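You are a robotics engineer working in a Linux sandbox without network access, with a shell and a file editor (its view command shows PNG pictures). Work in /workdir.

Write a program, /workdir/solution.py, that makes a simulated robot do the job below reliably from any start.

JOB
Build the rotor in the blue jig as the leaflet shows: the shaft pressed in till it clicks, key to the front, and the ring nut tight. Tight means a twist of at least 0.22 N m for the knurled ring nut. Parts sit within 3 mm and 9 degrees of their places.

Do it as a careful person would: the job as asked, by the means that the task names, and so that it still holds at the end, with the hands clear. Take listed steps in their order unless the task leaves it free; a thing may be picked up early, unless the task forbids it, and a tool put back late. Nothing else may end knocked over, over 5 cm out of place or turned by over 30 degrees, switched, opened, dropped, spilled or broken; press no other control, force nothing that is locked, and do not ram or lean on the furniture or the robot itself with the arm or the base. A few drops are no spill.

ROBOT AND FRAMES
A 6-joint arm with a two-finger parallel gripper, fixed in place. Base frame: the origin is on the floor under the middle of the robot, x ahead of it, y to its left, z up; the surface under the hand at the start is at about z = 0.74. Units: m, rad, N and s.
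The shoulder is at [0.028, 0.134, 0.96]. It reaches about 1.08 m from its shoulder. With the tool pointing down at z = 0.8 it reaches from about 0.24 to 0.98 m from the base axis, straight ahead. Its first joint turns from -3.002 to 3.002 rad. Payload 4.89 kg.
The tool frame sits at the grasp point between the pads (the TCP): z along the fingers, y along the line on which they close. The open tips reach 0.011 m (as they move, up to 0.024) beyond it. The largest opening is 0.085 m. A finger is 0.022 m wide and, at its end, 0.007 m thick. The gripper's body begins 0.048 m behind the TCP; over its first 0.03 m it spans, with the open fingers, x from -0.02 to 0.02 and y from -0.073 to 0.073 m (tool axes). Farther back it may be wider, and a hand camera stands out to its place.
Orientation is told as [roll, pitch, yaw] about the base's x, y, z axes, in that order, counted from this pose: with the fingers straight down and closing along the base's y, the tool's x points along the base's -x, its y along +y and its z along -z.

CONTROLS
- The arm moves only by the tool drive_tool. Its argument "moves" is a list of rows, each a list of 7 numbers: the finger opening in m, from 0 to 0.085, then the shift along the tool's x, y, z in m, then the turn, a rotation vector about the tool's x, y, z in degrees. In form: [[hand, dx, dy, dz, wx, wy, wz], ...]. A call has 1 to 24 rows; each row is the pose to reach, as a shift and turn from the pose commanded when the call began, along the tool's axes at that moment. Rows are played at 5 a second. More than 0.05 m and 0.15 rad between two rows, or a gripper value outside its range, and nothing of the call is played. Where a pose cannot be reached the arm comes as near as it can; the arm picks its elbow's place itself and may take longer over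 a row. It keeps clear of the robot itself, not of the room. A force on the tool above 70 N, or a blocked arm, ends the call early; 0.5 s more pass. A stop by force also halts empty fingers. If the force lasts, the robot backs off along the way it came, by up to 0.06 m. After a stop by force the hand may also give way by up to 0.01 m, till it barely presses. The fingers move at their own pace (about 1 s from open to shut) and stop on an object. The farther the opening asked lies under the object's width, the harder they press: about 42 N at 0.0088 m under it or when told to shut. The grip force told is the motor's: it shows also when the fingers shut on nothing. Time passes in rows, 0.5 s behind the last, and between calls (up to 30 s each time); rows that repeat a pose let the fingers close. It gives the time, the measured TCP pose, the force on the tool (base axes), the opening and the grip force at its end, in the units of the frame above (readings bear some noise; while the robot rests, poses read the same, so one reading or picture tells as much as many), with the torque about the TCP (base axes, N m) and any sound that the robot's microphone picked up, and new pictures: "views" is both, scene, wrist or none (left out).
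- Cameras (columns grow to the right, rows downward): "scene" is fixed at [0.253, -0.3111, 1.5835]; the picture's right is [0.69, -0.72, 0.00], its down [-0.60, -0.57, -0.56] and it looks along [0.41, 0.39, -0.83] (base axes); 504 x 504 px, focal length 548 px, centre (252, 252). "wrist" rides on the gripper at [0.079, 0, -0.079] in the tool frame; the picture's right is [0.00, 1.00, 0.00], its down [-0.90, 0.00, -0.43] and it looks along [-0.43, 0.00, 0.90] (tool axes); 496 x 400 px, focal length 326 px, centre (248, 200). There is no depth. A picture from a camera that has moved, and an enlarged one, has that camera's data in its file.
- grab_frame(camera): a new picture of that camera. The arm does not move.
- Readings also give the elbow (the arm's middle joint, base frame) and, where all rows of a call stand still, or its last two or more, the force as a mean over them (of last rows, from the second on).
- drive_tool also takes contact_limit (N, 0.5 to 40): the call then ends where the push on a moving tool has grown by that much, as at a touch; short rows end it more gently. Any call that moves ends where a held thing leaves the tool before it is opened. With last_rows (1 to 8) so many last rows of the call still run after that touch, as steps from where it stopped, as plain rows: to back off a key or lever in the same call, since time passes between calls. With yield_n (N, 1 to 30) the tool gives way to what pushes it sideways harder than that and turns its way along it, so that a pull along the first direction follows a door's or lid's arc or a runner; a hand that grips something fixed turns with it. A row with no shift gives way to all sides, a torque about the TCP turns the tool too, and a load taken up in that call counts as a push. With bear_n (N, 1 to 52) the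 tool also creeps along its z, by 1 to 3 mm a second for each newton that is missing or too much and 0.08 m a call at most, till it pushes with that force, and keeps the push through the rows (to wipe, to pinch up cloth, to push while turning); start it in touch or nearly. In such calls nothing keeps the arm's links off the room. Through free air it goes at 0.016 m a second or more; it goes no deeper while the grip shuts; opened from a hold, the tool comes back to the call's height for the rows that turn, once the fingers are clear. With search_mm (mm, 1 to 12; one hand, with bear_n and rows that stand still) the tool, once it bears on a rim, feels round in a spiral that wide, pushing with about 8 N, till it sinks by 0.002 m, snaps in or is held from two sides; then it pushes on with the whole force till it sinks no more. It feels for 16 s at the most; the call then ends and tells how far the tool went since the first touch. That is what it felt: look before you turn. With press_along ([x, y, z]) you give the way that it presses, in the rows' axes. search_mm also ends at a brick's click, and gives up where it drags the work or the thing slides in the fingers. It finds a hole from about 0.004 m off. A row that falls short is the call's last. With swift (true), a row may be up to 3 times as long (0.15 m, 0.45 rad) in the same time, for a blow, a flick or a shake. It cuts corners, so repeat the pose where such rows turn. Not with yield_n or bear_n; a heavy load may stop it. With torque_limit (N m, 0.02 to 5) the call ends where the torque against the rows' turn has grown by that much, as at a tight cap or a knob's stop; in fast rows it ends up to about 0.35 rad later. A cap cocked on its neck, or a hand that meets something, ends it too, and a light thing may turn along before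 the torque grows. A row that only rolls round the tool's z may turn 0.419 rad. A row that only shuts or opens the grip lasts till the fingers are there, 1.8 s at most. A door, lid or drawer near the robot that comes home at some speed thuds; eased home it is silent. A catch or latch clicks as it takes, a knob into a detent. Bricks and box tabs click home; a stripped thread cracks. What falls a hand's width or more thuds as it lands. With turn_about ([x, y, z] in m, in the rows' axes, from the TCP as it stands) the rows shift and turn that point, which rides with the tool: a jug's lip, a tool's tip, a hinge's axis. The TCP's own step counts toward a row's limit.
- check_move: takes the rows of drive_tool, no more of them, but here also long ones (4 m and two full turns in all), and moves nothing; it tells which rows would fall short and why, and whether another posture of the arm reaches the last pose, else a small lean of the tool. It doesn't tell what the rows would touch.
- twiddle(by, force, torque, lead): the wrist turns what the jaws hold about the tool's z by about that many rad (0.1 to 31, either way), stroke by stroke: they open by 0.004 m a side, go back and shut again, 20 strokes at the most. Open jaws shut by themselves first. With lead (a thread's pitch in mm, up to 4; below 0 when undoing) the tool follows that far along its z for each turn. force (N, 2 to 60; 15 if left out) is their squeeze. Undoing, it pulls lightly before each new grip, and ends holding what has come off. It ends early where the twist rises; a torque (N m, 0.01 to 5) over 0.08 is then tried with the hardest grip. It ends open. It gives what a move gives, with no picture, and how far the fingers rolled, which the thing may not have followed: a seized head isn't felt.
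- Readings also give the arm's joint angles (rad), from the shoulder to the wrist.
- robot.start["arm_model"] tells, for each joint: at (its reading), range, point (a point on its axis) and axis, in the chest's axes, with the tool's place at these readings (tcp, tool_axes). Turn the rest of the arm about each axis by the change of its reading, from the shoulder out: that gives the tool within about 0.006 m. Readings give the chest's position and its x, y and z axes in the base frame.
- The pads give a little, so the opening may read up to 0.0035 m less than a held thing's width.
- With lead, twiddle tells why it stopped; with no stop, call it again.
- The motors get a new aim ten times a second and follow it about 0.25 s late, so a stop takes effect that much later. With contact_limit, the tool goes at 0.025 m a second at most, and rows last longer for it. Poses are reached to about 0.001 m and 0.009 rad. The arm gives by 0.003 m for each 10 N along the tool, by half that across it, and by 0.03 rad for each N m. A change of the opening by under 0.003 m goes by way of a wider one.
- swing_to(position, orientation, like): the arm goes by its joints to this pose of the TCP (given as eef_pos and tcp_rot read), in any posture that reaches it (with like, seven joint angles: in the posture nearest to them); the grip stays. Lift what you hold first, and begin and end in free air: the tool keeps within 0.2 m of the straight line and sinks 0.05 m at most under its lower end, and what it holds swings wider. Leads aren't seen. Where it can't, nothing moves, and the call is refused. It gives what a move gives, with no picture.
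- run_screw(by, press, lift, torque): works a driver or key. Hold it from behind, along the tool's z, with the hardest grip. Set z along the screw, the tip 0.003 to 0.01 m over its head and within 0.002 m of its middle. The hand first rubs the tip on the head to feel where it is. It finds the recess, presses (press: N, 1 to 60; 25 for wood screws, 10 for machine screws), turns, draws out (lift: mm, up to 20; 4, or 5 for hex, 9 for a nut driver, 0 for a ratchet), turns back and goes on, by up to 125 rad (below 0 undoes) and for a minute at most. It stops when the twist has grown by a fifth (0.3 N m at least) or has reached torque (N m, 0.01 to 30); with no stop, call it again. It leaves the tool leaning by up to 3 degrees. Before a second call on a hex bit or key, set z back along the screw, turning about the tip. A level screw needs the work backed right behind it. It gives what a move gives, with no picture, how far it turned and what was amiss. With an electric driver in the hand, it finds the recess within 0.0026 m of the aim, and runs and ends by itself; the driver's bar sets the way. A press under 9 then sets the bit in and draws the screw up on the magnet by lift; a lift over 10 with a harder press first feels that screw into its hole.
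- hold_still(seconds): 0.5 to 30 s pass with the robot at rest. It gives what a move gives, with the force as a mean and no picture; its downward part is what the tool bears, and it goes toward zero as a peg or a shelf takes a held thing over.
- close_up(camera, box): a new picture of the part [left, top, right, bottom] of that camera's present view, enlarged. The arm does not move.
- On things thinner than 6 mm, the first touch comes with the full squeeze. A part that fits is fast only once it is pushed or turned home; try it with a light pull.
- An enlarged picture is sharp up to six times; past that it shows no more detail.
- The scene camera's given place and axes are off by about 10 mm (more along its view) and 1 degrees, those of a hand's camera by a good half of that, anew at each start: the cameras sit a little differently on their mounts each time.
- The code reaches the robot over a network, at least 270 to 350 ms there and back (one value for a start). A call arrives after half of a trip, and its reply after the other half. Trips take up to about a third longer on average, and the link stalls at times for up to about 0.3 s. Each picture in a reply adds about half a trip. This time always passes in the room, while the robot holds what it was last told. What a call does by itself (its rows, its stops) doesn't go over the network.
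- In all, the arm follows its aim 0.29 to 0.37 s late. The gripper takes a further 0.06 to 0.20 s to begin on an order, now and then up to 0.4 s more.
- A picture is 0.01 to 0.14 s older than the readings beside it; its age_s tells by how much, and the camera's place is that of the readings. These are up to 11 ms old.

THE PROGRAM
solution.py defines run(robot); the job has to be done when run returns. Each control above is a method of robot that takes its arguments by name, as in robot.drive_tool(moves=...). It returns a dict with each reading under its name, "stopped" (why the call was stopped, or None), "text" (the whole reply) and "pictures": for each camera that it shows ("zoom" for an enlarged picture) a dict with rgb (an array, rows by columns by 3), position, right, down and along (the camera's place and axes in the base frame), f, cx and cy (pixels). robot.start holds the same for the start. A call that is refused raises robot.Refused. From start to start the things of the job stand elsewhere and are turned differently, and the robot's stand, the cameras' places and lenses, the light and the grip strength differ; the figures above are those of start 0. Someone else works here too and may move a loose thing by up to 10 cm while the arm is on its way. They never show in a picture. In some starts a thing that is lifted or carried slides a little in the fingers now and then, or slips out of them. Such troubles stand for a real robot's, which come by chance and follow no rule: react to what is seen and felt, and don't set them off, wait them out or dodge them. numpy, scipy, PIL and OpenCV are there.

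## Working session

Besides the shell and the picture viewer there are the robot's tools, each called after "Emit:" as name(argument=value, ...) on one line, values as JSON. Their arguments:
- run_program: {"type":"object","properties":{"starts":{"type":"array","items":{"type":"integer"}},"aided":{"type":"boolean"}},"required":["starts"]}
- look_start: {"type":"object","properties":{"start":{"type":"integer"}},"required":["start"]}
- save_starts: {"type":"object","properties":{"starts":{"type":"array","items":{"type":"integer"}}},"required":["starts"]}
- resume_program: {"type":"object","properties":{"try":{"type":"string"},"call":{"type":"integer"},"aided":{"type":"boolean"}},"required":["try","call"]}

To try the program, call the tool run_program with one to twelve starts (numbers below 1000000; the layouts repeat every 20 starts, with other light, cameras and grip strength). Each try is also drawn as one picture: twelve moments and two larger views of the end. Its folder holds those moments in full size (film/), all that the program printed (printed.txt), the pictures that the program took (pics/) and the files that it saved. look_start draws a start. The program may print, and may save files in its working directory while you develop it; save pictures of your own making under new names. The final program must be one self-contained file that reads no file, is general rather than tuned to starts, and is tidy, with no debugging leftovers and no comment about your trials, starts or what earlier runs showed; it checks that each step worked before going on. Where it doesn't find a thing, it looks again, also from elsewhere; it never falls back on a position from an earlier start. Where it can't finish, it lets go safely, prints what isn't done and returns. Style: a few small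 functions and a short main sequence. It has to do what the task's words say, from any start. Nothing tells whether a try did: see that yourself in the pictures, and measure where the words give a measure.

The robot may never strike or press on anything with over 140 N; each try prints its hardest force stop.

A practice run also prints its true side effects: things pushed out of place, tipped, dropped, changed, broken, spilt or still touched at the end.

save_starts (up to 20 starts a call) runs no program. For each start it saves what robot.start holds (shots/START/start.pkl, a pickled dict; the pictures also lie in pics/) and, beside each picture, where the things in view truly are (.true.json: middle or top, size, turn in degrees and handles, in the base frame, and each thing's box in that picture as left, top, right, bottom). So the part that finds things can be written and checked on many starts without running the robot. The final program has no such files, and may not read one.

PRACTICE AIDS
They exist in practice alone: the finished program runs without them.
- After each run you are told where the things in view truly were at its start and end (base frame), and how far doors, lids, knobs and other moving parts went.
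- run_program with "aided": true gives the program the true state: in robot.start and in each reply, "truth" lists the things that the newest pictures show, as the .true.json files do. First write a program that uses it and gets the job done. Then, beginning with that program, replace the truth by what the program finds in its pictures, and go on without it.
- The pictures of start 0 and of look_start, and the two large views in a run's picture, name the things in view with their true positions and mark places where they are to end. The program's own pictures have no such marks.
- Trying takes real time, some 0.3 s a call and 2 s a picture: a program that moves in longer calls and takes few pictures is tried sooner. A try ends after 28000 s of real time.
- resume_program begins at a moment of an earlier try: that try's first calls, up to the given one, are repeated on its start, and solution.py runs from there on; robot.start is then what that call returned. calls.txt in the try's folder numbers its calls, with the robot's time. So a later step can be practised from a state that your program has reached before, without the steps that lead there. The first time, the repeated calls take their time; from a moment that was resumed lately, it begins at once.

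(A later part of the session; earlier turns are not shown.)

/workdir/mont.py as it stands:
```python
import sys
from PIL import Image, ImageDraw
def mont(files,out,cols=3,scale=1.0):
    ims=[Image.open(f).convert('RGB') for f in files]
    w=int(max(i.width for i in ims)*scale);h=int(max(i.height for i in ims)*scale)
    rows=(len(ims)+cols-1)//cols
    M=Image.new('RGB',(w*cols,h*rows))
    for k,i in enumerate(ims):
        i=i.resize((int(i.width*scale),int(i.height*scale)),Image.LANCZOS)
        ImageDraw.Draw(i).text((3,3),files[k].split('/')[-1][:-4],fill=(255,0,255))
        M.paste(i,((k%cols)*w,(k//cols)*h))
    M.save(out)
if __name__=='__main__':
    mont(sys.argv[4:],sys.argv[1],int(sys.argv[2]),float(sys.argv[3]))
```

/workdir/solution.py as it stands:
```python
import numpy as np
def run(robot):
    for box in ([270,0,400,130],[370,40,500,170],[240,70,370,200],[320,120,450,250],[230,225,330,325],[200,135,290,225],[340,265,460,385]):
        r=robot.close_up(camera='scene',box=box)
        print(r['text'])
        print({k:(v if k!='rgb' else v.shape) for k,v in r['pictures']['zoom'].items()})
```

View /workdir/v/a.png

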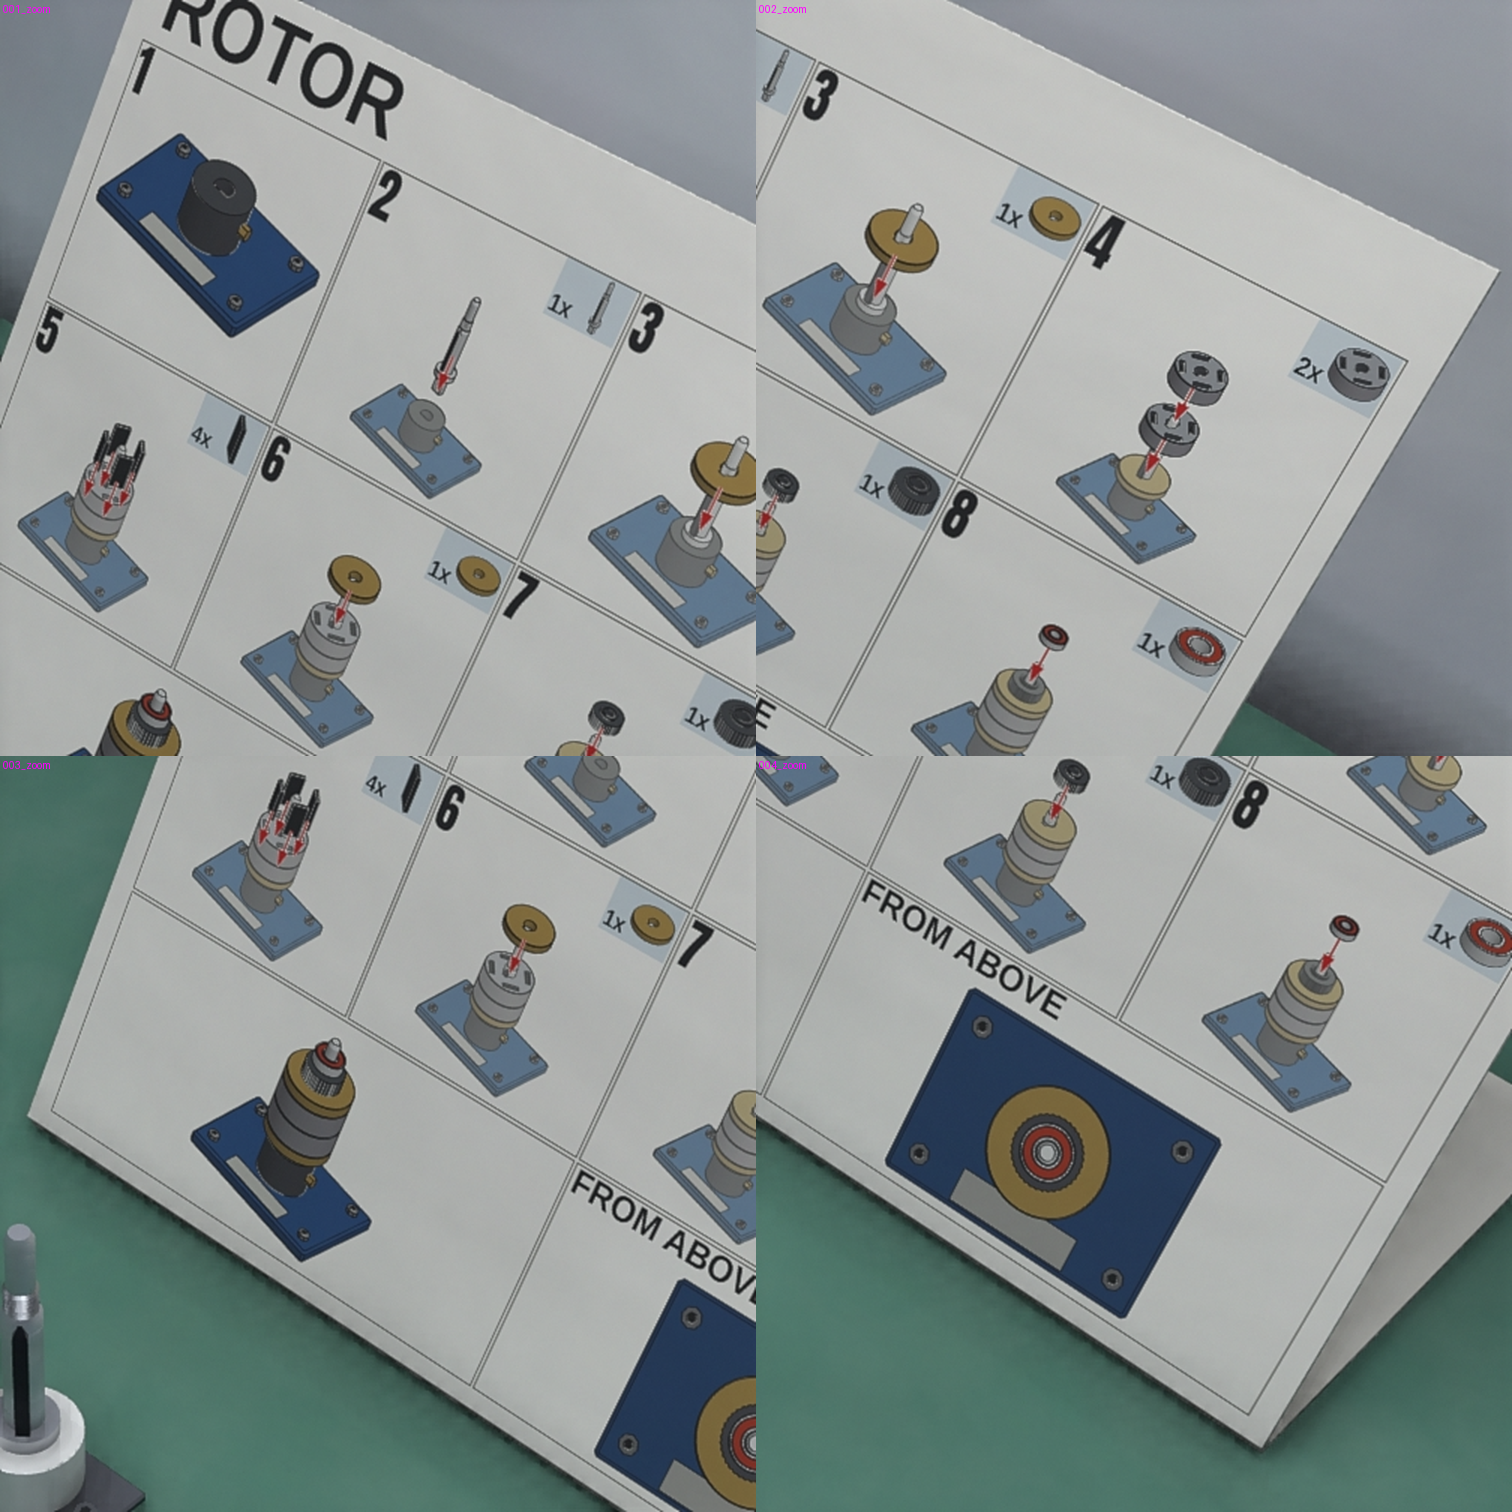

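View /workdir/v/b.png

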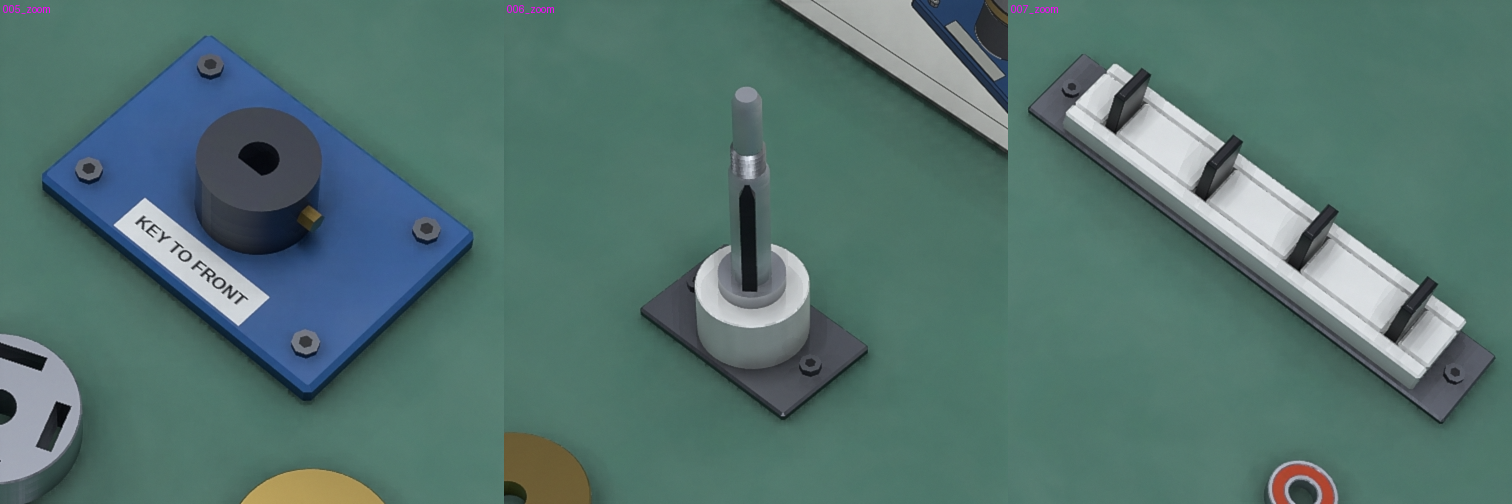

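```bash
cd /workdir; cat > base.py <<'E'
import numpy as np, cv2, pickle
from scipy.spatial.transform import Rotation as Rot
DOWN=np.diag([-1.,1,-1])
def rot(yaw=0,pitch=0,roll=0):
    return Rot.from_euler('xyz',[roll,pitch,yaw]).as_matrix()@DOWN
class Arm:
    def __init__(s,robot):
        s.robot=robot; s.take(robot.start); s.hand=0.085; s.log=[]
    def take(s,r):
        s.r=r; s.p=np.array(r['eef_pos']); a=r['tcp_rot']; s.R=rot(a[2],a[1],a[0]); return r
    def go(s,p,R=None,hand=None,step=0.04,rest=0,**kw):
        R=s.R if R is None else R
        if hand is not None: s.hand=hand
        d=s.R.T@(np.array(p)-s.p); w=Rot.from_matrix(s.R.T@R).as_rotvec()
        n=int(max(1,np.ceil(np.linalg.norm(d)/step),np.ceil(np.linalg.norm(w)/0.14)))
        if n+rest>24:
            s.go(s.p+s.R@d/2,s.R@Rot.from_rotvec(w/2).as_matrix(),step=step,**kw)
            return s.go(p,R,step=step,rest=rest,**kw)
        rows=[[s.hand,*(d*k/n),*np.degrees(w*k/n)] for k in range(1,n+1)]
        rows+=rows[-1:]*rest
        r=s.take(s.robot.drive_tool(moves=[[float(x) for x in q] for q in rows],**kw))
        print('go',np.round(p,4),'err mm',np.round(1000*(s.p-p),2),'deg',np.round(np.degrees(Rot.from_matrix(s.R@R.T).as_rotvec()),2),'F',r['force'],'w',r['grip_width'],r['stopped'],'t',r['t'])
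        return r
    def zoom(s,P,half):
        c=s.p+s.R@[0.079,0,-0.079]; q=s.R.T@(np.array(P)-c)
        z=q@[-0.4287,0,0.9035]; u=248+326.5*q[1]/z; v=200+326.5*(q@[-0.9035,0,-0.4287])/z
        h=max(34,326.5*half/z)
        box=[u-h*1.24,v-h,u+h*1.24,v+h]
        r=s.robot.close_up(camera='wrist',box=[int(round(x)) for x in box]); 
        s.log.append((s.p,s.R,r['pictures']['zoom']))
        return r
E
cat base.py > solution.py; cat >> solution.py <<'E'
def run(robot):
    a=Arm(robot)
    T=[([0.645,0.215,0.748],.036),([0.555,0.045,0.758],.036),([0.659,-0.254,0.748],.02),([0.512,-0.181,0.753],.024),([0.74,-0.153,0.77],.03),([0.68,0.03,0.77],.05)]
    for P,h in T:
        P=np.array(P)
        a.go([P[0],P[1],0.90],rot(0))
        r=a.go([P[0],P[1],P[2]+0.07],rot(0))
        print(r['text'])
        print(robot.hold_still(seconds=0.5)['text'])
        robot.grab_frame(camera='wrist')
        a.zoom(P,h)
        a.go([P[0],P[1],0.92],rot(0))
    a.go([0.76,0.21,0.92],rot(0))
    a.go([0.76,0.21,0.90],rot(np.radians(40)))
    robot.grab_frame(camera='wrist')
    a.zoom([0.76,0.21,0.82],0.05)
    pickle.dump(a.log,open('log.pkl','wb'))
E
```

```text
(no output)
```

Emit:
run_program(starts=[0], aided=true)

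```text
start 0: the program ran to its end; ended at 54 s after 40 calls; force stops 0; side effects: none; picture: runs/003_start0/film.png
truly, at the start (base frame, m): end ring middle [0.645, 0.215, 0.744], turned -46.0 degrees; lamination pack middle [0.555, 0.045, 0.749], turned -112.0 degrees; lamination pack middle [0.601, 0.34, 0.749], turned 101.0 degrees; end ring middle [0.594, -0.064, 0.744], turned 15.0 degrees; magnet block middle [0.74, -0.108, 0.761], turned -90.0 degrees; magnet block middle [0.74, -0.153, 0.761], turned -90.0 degrees; magnet block middle [0.74, -0.198, 0.761], turned -90.0 degrees; magnet block middle [0.74, -0.243, 0.761], turned -90.0 degrees; ball bearing middle [0.659, -0.254, 0.744], turned 132.0 degrees; rotor shaft middle [0.76, 0.21, 0.803], turned -50.0 degrees; knurled ring nut middle [0.512, -0.181, 0.746], turned 84.0 degrees
truly, at the end (base frame, m): end ring middle [0.645, 0.215, 0.744], turned -46.0 degrees; lamination pack middle [0.555, 0.045, 0.749], turned -112.0 degrees; lamination pack middle [0.601, 0.34, 0.749], turned 101.0 degrees; end ring middle [0.594, -0.064, 0.744], turned 15.0 degrees; magnet block middle [0.74, -0.108, 0.761], turned -90.0 degrees; magnet block middle [0.74, -0.153, 0.761], turned -90.0 degrees; magnet block middle [0.74, -0.198, 0.761], turned -90.0 degrees; magnet block middle [0.74, -0.243, 0.761], turned -90.0 degrees; ball bearing middle [0.659, -0.254, 0.744], turned 132.0 degrees; rotor shaft middle [0.76, 0.21, 0.803], turned -50.0 degrees; knurled ring nut middle [0.512, -0.181, 0.746], turned 84.0 degrees; leaflet middle [0.982, 0.122, 0.873], turned -90.0 degrees
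.8] w 0.0854 None t 33.2
go [ 0.74  -0.153  0.9  ] err mm [-0.2  0.5  1.1] deg [ 0.17  0.11 -0.  ] F [0.4, -1.1, 0.6] w 0.0854 None t 35.4
go [ 0.74  -0.153  0.84 ] err mm [-0.5 -0.1  0.3] deg [ 0.   -0.11  0.  ] F [1.0, 0.0, 0.0] w 0.0854 None t 36.8
t: 36.8
eef_pos: [0.7395, -0.1531, 0.8403]
tcp_rot: [0.0, -0.002, 0.0]
force: [1.0, 0.0, 0.0]
moment: [0.02, -0.03, 0.03]
grip_width: 0.0854
grasp_force: 0.1
joint angles: [-0.415, 0.648, 0.0, 1.51, 2.159, 1.571, -0.415]
elbow: [0.2976, -0.0987, 1.2979]
joints allow a turn about the tool's z of: [3.316, -2.618]
chest position: [0.0, -0.0, 0.96]
chest axes: [[1.0, 0.0, 0.0], [0.0, 1.0, 0.0], [0.0, 0.0, 1.0]]
t: 38.2
eef_pos: [0.7394, -0.153, 0.8403]
tcp_rot: [-0.002, -0.004, 0.0]
force: [0.0, 0.5, 0.8]
mean force: [0.05, -0.14, 0.03]
moment: [0.02, -0.03, 0.0]
grip_width: 0.0854
grasp_force: 0.1
joint angles: [-0.415, 0.648, 0.0, 1.51, 2.161, 1.571, -0.415]
elbow: [0.2976, -0.0987, 1.2979]
chest position: [0.0, -0.0, 0.96]
chest axes: [[1.0, 0.0, 0.0], [0.0, 1.0, 0.0], [0.0, 0.0, 1.0]]
go [ 0.74  -0.153  0.92 ] err mm [-0.6 -0.1  0. ] deg [-0.11 -0.23 -0.  ] F [-0.6, 0.1, -0.1] w 0.0854 None t 40.7
go [0.68 0.03 0.9 ] err mm [ 0.7 -1.2 -0.5] deg [-0.29  0.4   0.  ] F [-0.6, -0.1, 0.2] w 0.0854 None t 42.7
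go [0.68 0.03 0.84] err mm [-0.2 -0.1 -0.1] deg [ 0.17  0.23 -0.  ] F [-0.4, 0.1, 0.2] w 0.0854 None t 44.2
t: 44.2
eef_pos: [0.6798, 0.0299, 0.8399]
tcp_rot: [0.003, 0.004, 0.0]
force: [-0.4, 0.1, 0.2]
moment: [-0.03, -0.01, -0.01]
grip_width: 0.0854
grasp_force: 0.1
joint angles: [-0.171, 0.503, 0.0, 1.759, 2.258, 1.567, -0.169]
elbow: [0.2645, -0.0254, 1.3328]
joints allow a turn about the tool's z of: [3.142, -2.793]
chest position: [0.0, -0.0, 0.96]
chest axes: [[1.0, 0.0, 0.0], [0.0, 1.0, 0.0], [0.0, 0.0, 1.0]]
t: 45.6
eef_pos: [0.6798, 0.0298, 0.8401]
tcp_rot: [0.003, 0.002, 0.0]
force: [0.2, -0.4, 0.3]
mean force: [-0.16, 0.48, 0.06]
moment: [0.0, -0.01, 0.02]
grip_width: 0.0854
grasp_force: 0.2
joint angles: [-0.171, 0.503, 0.0, 1.761, 2.26, 1.567, -0.169]
elbow: [0.2645, -0.0254, 1.3328]
chest position: [0.0, -0.0, 0.96]
chest axes: [[1.0, 0.0, 0.0], [0.0, 1.0, 0.0], [0.0, 0.0, 1.0]]
go [0.68 0.03 0.92] err mm [-1.1  0.5  0.1] deg [ 0.23 -0.29  0.  ] F [-0.4, 0.8, -0.8] w 0.0854 None t 48.4
go [0.76 0.21 0.92] err mm [-0.3 -0.2 -0.8] deg [-0.11 -0.11 -0.11] F [-0.1, 0.4, 0.0] w 0.0854 None t 50.4
go [0.76 0.21 0.9 ] err mm [0.6 0.5 0.2] deg [ 0.16 -0.01 -0.01] F [0.2, 0.6, 0.4] w 0.0854 None t 52.6
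```

```bash
cd /workdir; d=$(ls -d runs/* | tail -1); python3 mont.py v/a.png 4 1 $(ls $d/pics/*.png | tail -14)
```

```text
(no output)
```

View /workdir/v/a.png

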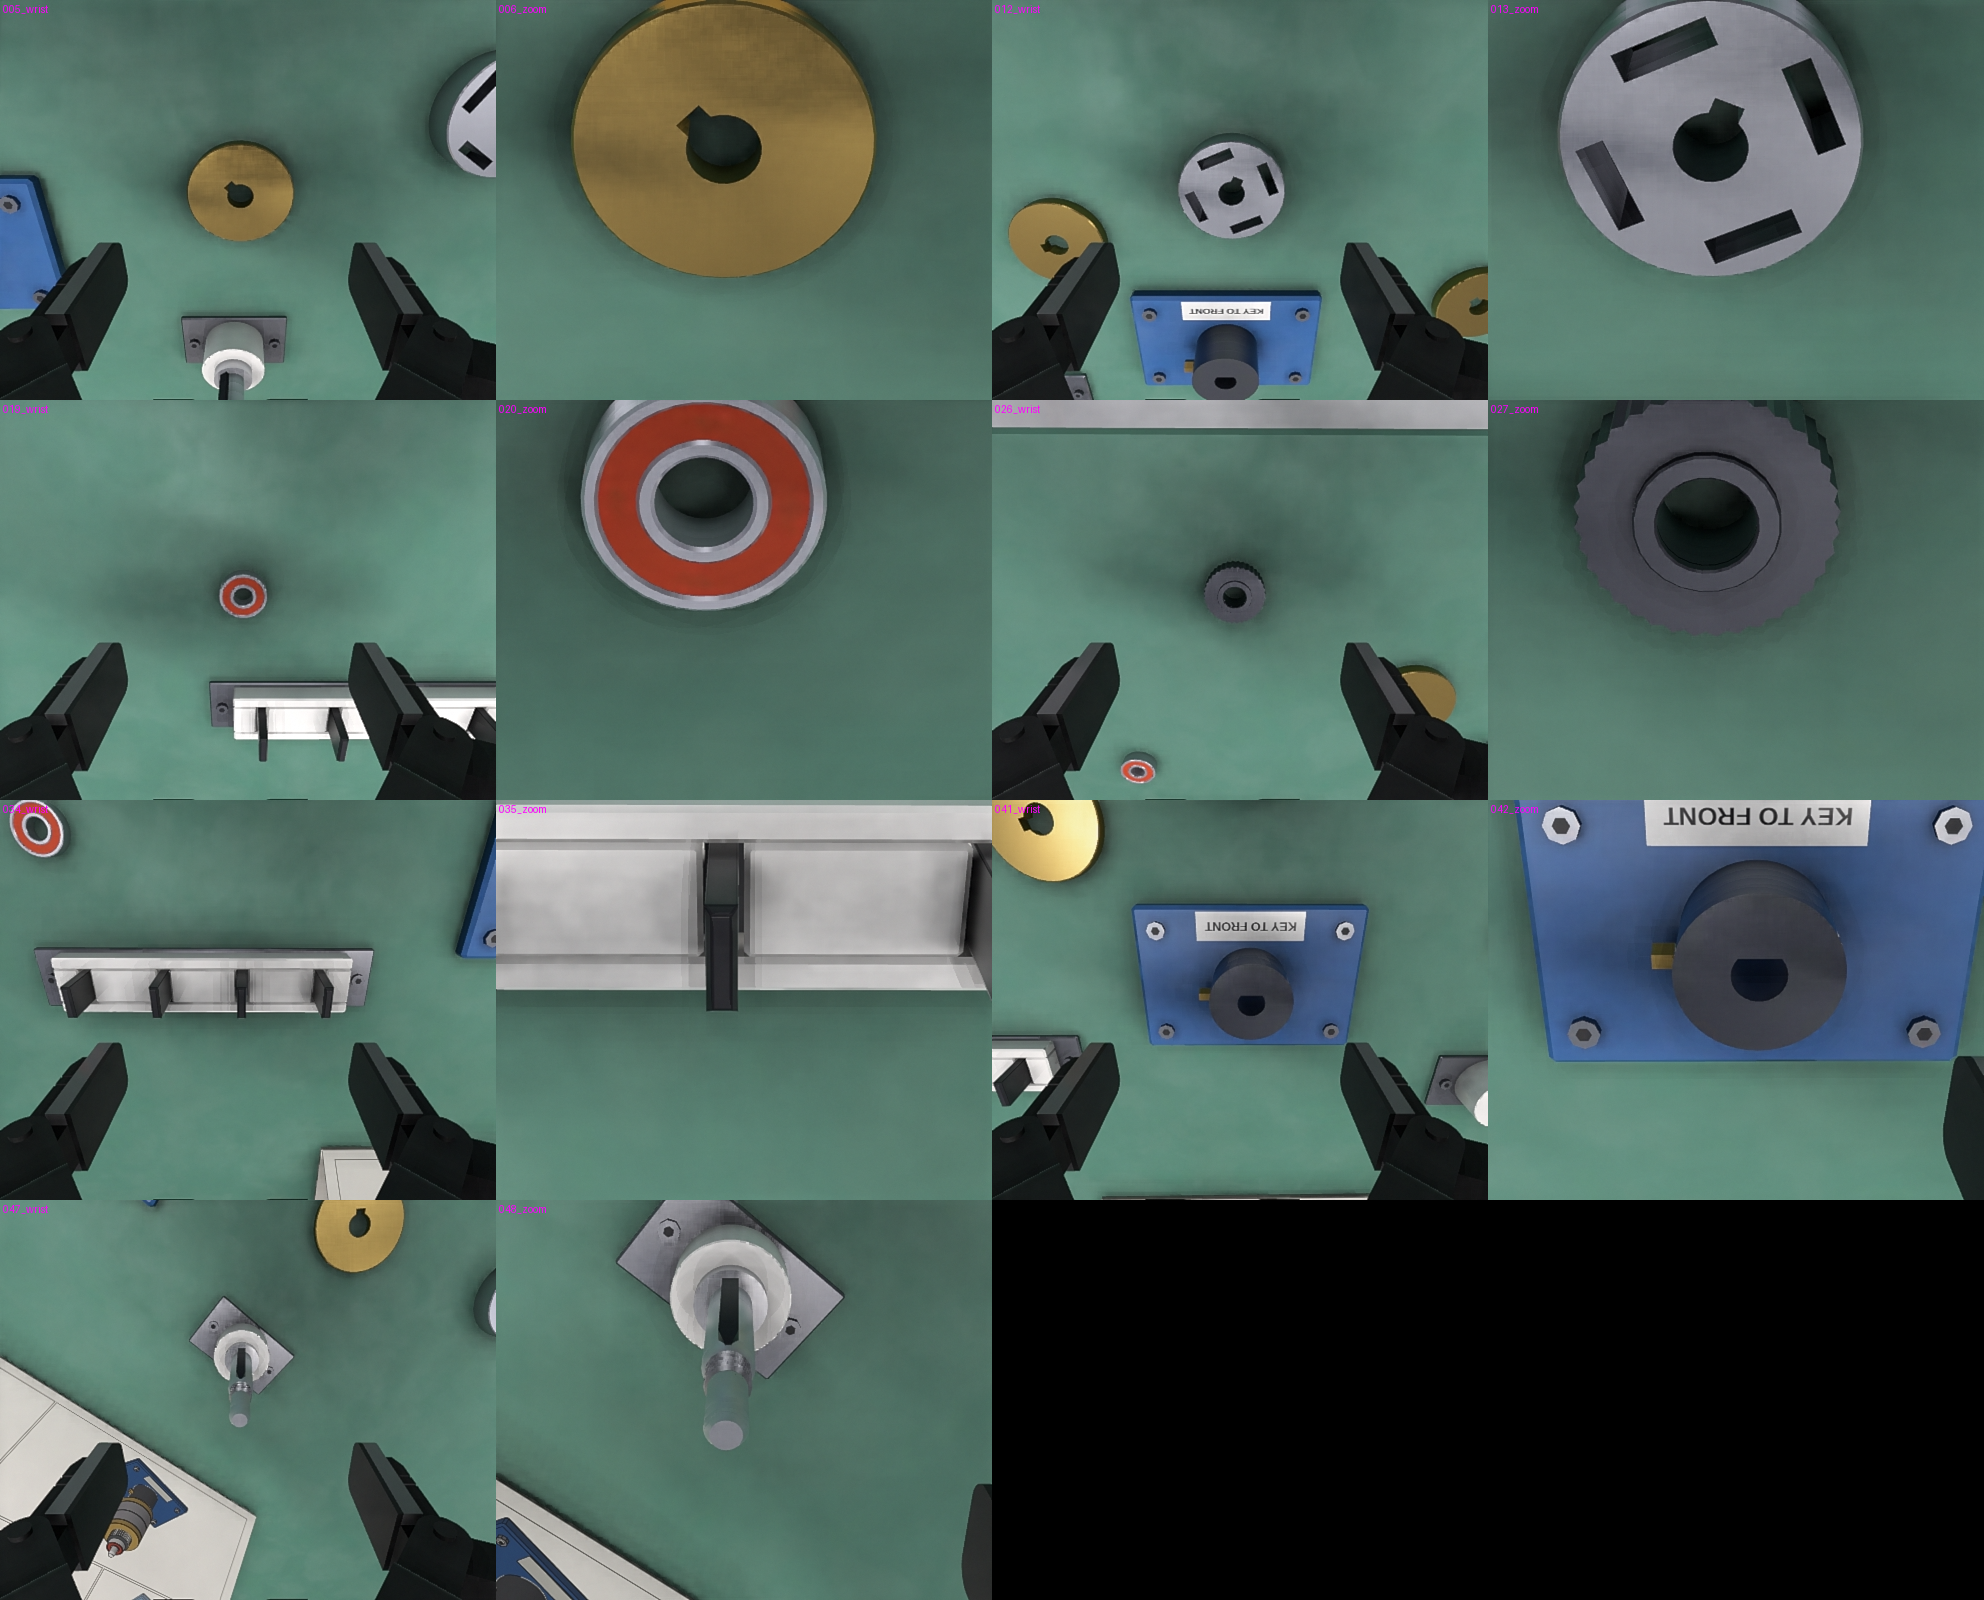

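```bash
cd /workdir; grep '^go' runs/003_start0/printed.txt | cut -c1-100 | head -12; cat base.py > solution.py; cat >> solution.py <<'E'
def run(robot):
    a=Arm(robot)
    sh=[t for t in robot.start['truth'] if t['name']=='rotor shaft'][0]['centre']
    J=np.array([sh[0]-0.08,sh[1]-0.18,0.76])
    a.go([J[0],J[1],0.93],rot(0))
    def view(P,yaw,pitch,dist,half):
        R=rot(np.radians(yaw))@Rot.from_rotvec([0,np.radians(pitch),0]).as_matrix()
        c=P-dist*(R@[-0.4287,0,0.9035]); p=c-R@[0.079,0,-0.079]
        a.go(p,R,rest=2)
        r=robot.grab_frame(camera='wrist'); a.log.append((a.p,a.R,r['pictures']['wrist']))
        for t in r['truth']:
            if t['name']=='leaflet': print(t)
        a.zoom(P,half)
    for yaw,pitch,dist in [(0,0,.2),(0,25,.22),(-80,0,.2),(-160,0,.22),(-80,20,.28),(80,0,.2),(0,-15,.25)]:
        view(J,yaw,pitch,dist,0.06)
    a.go([J[0],J[1],0.95],rot(0))
    S=np.array([sh[0],sh[1],0.815])
    for yaw,pitch,dist in [(0,0,.22),(40,0,.22),(40,-30,.22),(-30,-25,.22)]:
        view(S,yaw,pitch,dist,0.055)
    a.go([S[0]-0.05,S[1],0.95],rot(0))
    M=np.array([sh[0]-0.02,sh[1]-0.385,0.77])
    a.go([M[0],M[1],0.95],rot(0))
    for yaw,pitch,dist in [(0,0,.2),(0,25,.2),(90,0,.2),(50,-10,.2)]:
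        view(M,yaw,pitch,dist,0.035)
    a.go([M[0],M[1],0.95],rot(0))
    for w in (0.058,0.034,0.018,0.005,0):
        a.go(a.p,hand=w,rest=5); print(a.r['grasp_force'])
        r=robot.grab_frame(camera='wrist'); a.log.append((a.p,a.R,r['pictures']['wrist']))
    pickle.dump(a.log,open('log.pkl','wb'))
E
```

```text
go [0.645 0.215 0.9  ] err mm [ 0.4 -0.6  0.4] deg [0.   0.06 0.  ] F [1.0, 0.0, -0.1] w 0.0854 None
go [0.645 0.215 0.818] err mm [0.2 0.2 0.2] deg [0. 0. 0.] F [-0.1, -0.9, 0.6] w 0.0854 None t 3.8
go [0.645 0.215 0.92 ] err mm [-2.1  0.6 -0.4] deg [0. 0. 0.] F [1.0, -0.1, 0.6] w 0.0854 None t 7.9
go [0.555 0.045 0.9  ] err mm [-0.1 -0.6 -0.8] deg [ 0.17 -0.11  0.  ] F [0.1, 0.5, -0.5] w 0.0854 N
go [0.555 0.045 0.828] err mm [ 1.3 -0.1  0.6] deg [0. 0. 0.] F [0.7, -0.3, 0.8] w 0.0854 None t 11.
go [0.555 0.045 0.92 ] err mm [-1.1  0.8  0.7] deg [ 0.   -0.11  0.  ] F [-0.3, 0.7, -0.5] w 0.0854 
go [ 0.659 -0.254  0.9  ] err mm [1.7 1.6 0.2] deg [0. 0. 0.] F [-0.9, 0.2, 0.4] w 0.0854 None t 19.
go [ 0.659 -0.254  0.818] err mm [-0.6 -1.5 -0.6] deg [0. 0. 0.] F [-0.5, -0.7, -0.1] w 0.0854 None 
go [ 0.659 -0.254  0.92 ] err mm [0.8 0.4 0.5] deg [0. 0. 0.] F [-1.0, -0.1, 0.8] w 0.0854 None t 25
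go [ 0.512 -0.181  0.9  ] err mm [ 0.  -0.4 -0.3] deg [ 0.   -0.23  0.  ] F [1.5, 0.8, 0.8] w 0.0854
go [ 0.512 -0.181  0.823] err mm [ 0.1 -0.3  0.3] deg [-0.4  0.4  0. ] F [-0.5, -0.3, 0.8] w 0.0854 
go [ 0.512 -0.181  0.92 ] err mm [ 0.  -0.2 -0.8] deg [ 0.17 -0.11  0.  ] F [-0.2, -0.5, 0.8] w 0.08
```

Emit:
run_program(starts=[0], aided=true)

```text
start 0: the program ran to its end; ended at 89 s after 60 calls; force stops 0; side effects: none; picture: runs/004_start0/film.png
truly, at the start (base frame, m): end ring middle [0.645, 0.215, 0.744], turned -46.0 degrees; lamination pack middle [0.555, 0.045, 0.749], turned -112.0 degrees; lamination pack middle [0.601, 0.34, 0.749], turned 101.0 degrees; end ring middle [0.594, -0.064, 0.744], turned 15.0 degrees; magnet block middle [0.74, -0.108, 0.761], turned -90.0 degrees; magnet block middle [0.74, -0.153, 0.761], turned -90.0 degrees; magnet block middle [0.74, -0.198, 0.761], turned -90.0 degrees; magnet block middle [0.74, -0.243, 0.761], turned -90.0 degrees; ball bearing middle [0.659, -0.254, 0.744], turned 132.0 degrees; rotor shaft middle [0.76, 0.21, 0.803], turned -50.0 degrees; knurled ring nut middle [0.512, -0.181, 0.746], turned 84.0 degrees
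truly, at the end (base frame, m): lamination pack middle [0.555, 0.045, 0.749], turned -112.0 degrees; lamination pack middle [0.601, 0.34, 0.749], turned 101.0 degrees; end ring middle [0.594, -0.064, 0.744], turned 15.0 degrees; magnet block middle [0.74, -0.108, 0.761], turned -90.0 degrees; magnet block middle [0.74, -0.153, 0.761], turned -90.0 degrees; magnet block middle [0.74, -0.198, 0.761], turned -90.0 degrees; magnet block middle [0.74, -0.243, 0.761], turned -90.0 degrees; ball bearing middle [0.659, -0.254, 0.744], turned 132.0 degrees; rotor shaft middle [0.76, 0.21, 0.803], turned -50.0 degrees; knurled ring nut middle [0.512, -0.181, 0.746], turned 84.0 degrees; leaflet middle [0.982, 0.122, 0.873], turned -90.0 degrees
: [0.982, 0.122, 0.873], 'size': [0.42, 0.193, 0.265], 'yaw': -90.0, 'tilt': 0, 'foot_top_z': [0.74, 1.005]}
go [0.704  0.163  0.9111] err mm [-0.77  0.82 -0.17] deg [0.28 0.21 0.02] F [0.5, -0.3, 0.3] w 0.0854 None t 45.3
{'name': 'leaflet', 'centre': [0.982, 0.122, 0.873], 'size': [0.42, 0.193, 0.265], 'yaw': -90.0, 'tilt': 0, 'foot_top_z': [0.74, 1.005]}
go [0.7041 0.2422 0.9171] err mm [ 0.16 -0.85  0.12] deg [-0.18 -0.21  0.18] F [0.6, 0.3, 1.2] w 0.0854 None t 49.6
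{'name': 'leaflet', 'centre': [0.982, 0.122, 0.873], 'size': [0.42, 0.193, 0.265], 'yaw': -90.0, 'tilt': 0, 'foot_top_z': [0.74, 1.005]}
go [0.71 0.21 0.95] err mm [-0.8  0.   0. ] deg [ 0.    0.11 -0.23] F [0.2, 0.5, -0.1] w 0.0854 None t 52.8
go [ 0.74  -0.175  0.95 ] err mm [ 0.4 -0.7 -0.8] deg [0.29 0.   0.23] F [0.2, -0.8, -0.5] w 0.0854 None t 55.8
go [ 0.7333 -0.175   0.8717] err mm [0.84 0.4  0.3 ] deg [-0.52  0.   -0.29] F [0.6, -1.2, 0.2] w 0.0854 None t 57.6
{'name': 'leaflet', 'centre': [0.982, 0.122, 0.873], 'size': [0.42, 0.193, 0.265], 'yaw': -90.0, 'tilt': 0, 'foot_top_z': [0.74, 1.005]}
go [ 0.7769 -0.175   0.865 ] err mm [-0.67  0.9   0.08] deg [0.16 0.1  0.33] F [0.2, 0.6, -0.1] w 0.0854 None t 61.0
{'name': 'leaflet', 'centre': [0.982, 0.122, 0.873], 'size': [0.42, 0.193, 0.265], 'yaw': -90.0, 'tilt': 0, 'foot_top_z': [0.74, 1.005]}
go [ 0.74   -0.1817  0.8717] err mm [ 1.5  -0.06 -0.6 ] deg [ 0.   0.  -0.1] F [0.3, 0.6, 0.2] w 0.0854 None t 65.8
{'name': 'leaflet', 'centre': [0.982, 0.122, 0.873], 'size': [0.42, 0.193, 0.265], 'yaw': -90.0, 'tilt': 0, 'foot_top_z': [0.74, 1.005]}
go [ 0.7244 -0.1936  0.869 ] err mm [-1.48 -0.59 -0.18] deg [ 0.06 -0.05 -0.1 ] F [0.4, -0.2, 0.7] w 0.0854 None t 69.5
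{'name': 'leaflet', 'centre': [0.982, 0.122, 0.873], 'size': [0.42, 0.193, 0.265], 'yaw': -90.0, 'tilt': 0, 'foot_top_z': [0.74, 1.005]}
go [ 0.74  -0.175  0.95 ] err mm [0.3 0.6 0.7] deg [0. 0. 0.] F [-0.1, 0.1, -0.6] w 0.0854 None t 73.0
go [ 0.7403 -0.1744  0.9507] err mm [0.  0.1 0. ] deg [0.   0.   0.11] F [-0.3, -0.5, 0.8] w 0.0584 None t 75.8
0.0
go [ 0.7403 -0.1743  0.9507] err mm [0. 0. 0.] deg [0. 0. 0.] F [0.0, 1.3, -0.2] w 0.0343 None t 79.0
0.0
go [ 0.7403 -0.1743  0.9507] err mm [0. 0. 0.] deg [0. 0. 0.] F [-0.3, -0.2, -1.0] w 0.0186 None t 82.1
0.1
go [ 0.7403 -0.1743  0.9507] err mm [ 0.   0.  -0.1] deg [0. 0. 0.] F [0.7, -0.1, 0.2] w 0.0043 None t 85.5
0.2
go [ 0.7403 -0.1743  0.9506] err mm [0. 0. 0.] deg [0. 0. 0.] F [-0.6, 0.4, 0.7] w 0.0 None t 88.5
33.8
```

```bash
cd /workdir; d=$(ls -d runs/* | tail -1); ls $d; python3 mont.py v/a.png 4 0.9 $(ls $d/pics/*zoom.png) $(ls $d/pics/*wrist.png | tail -1)
```

```text
calls.txt
film
film.png
log.pkl
pics
printed.txt
solution.py
```

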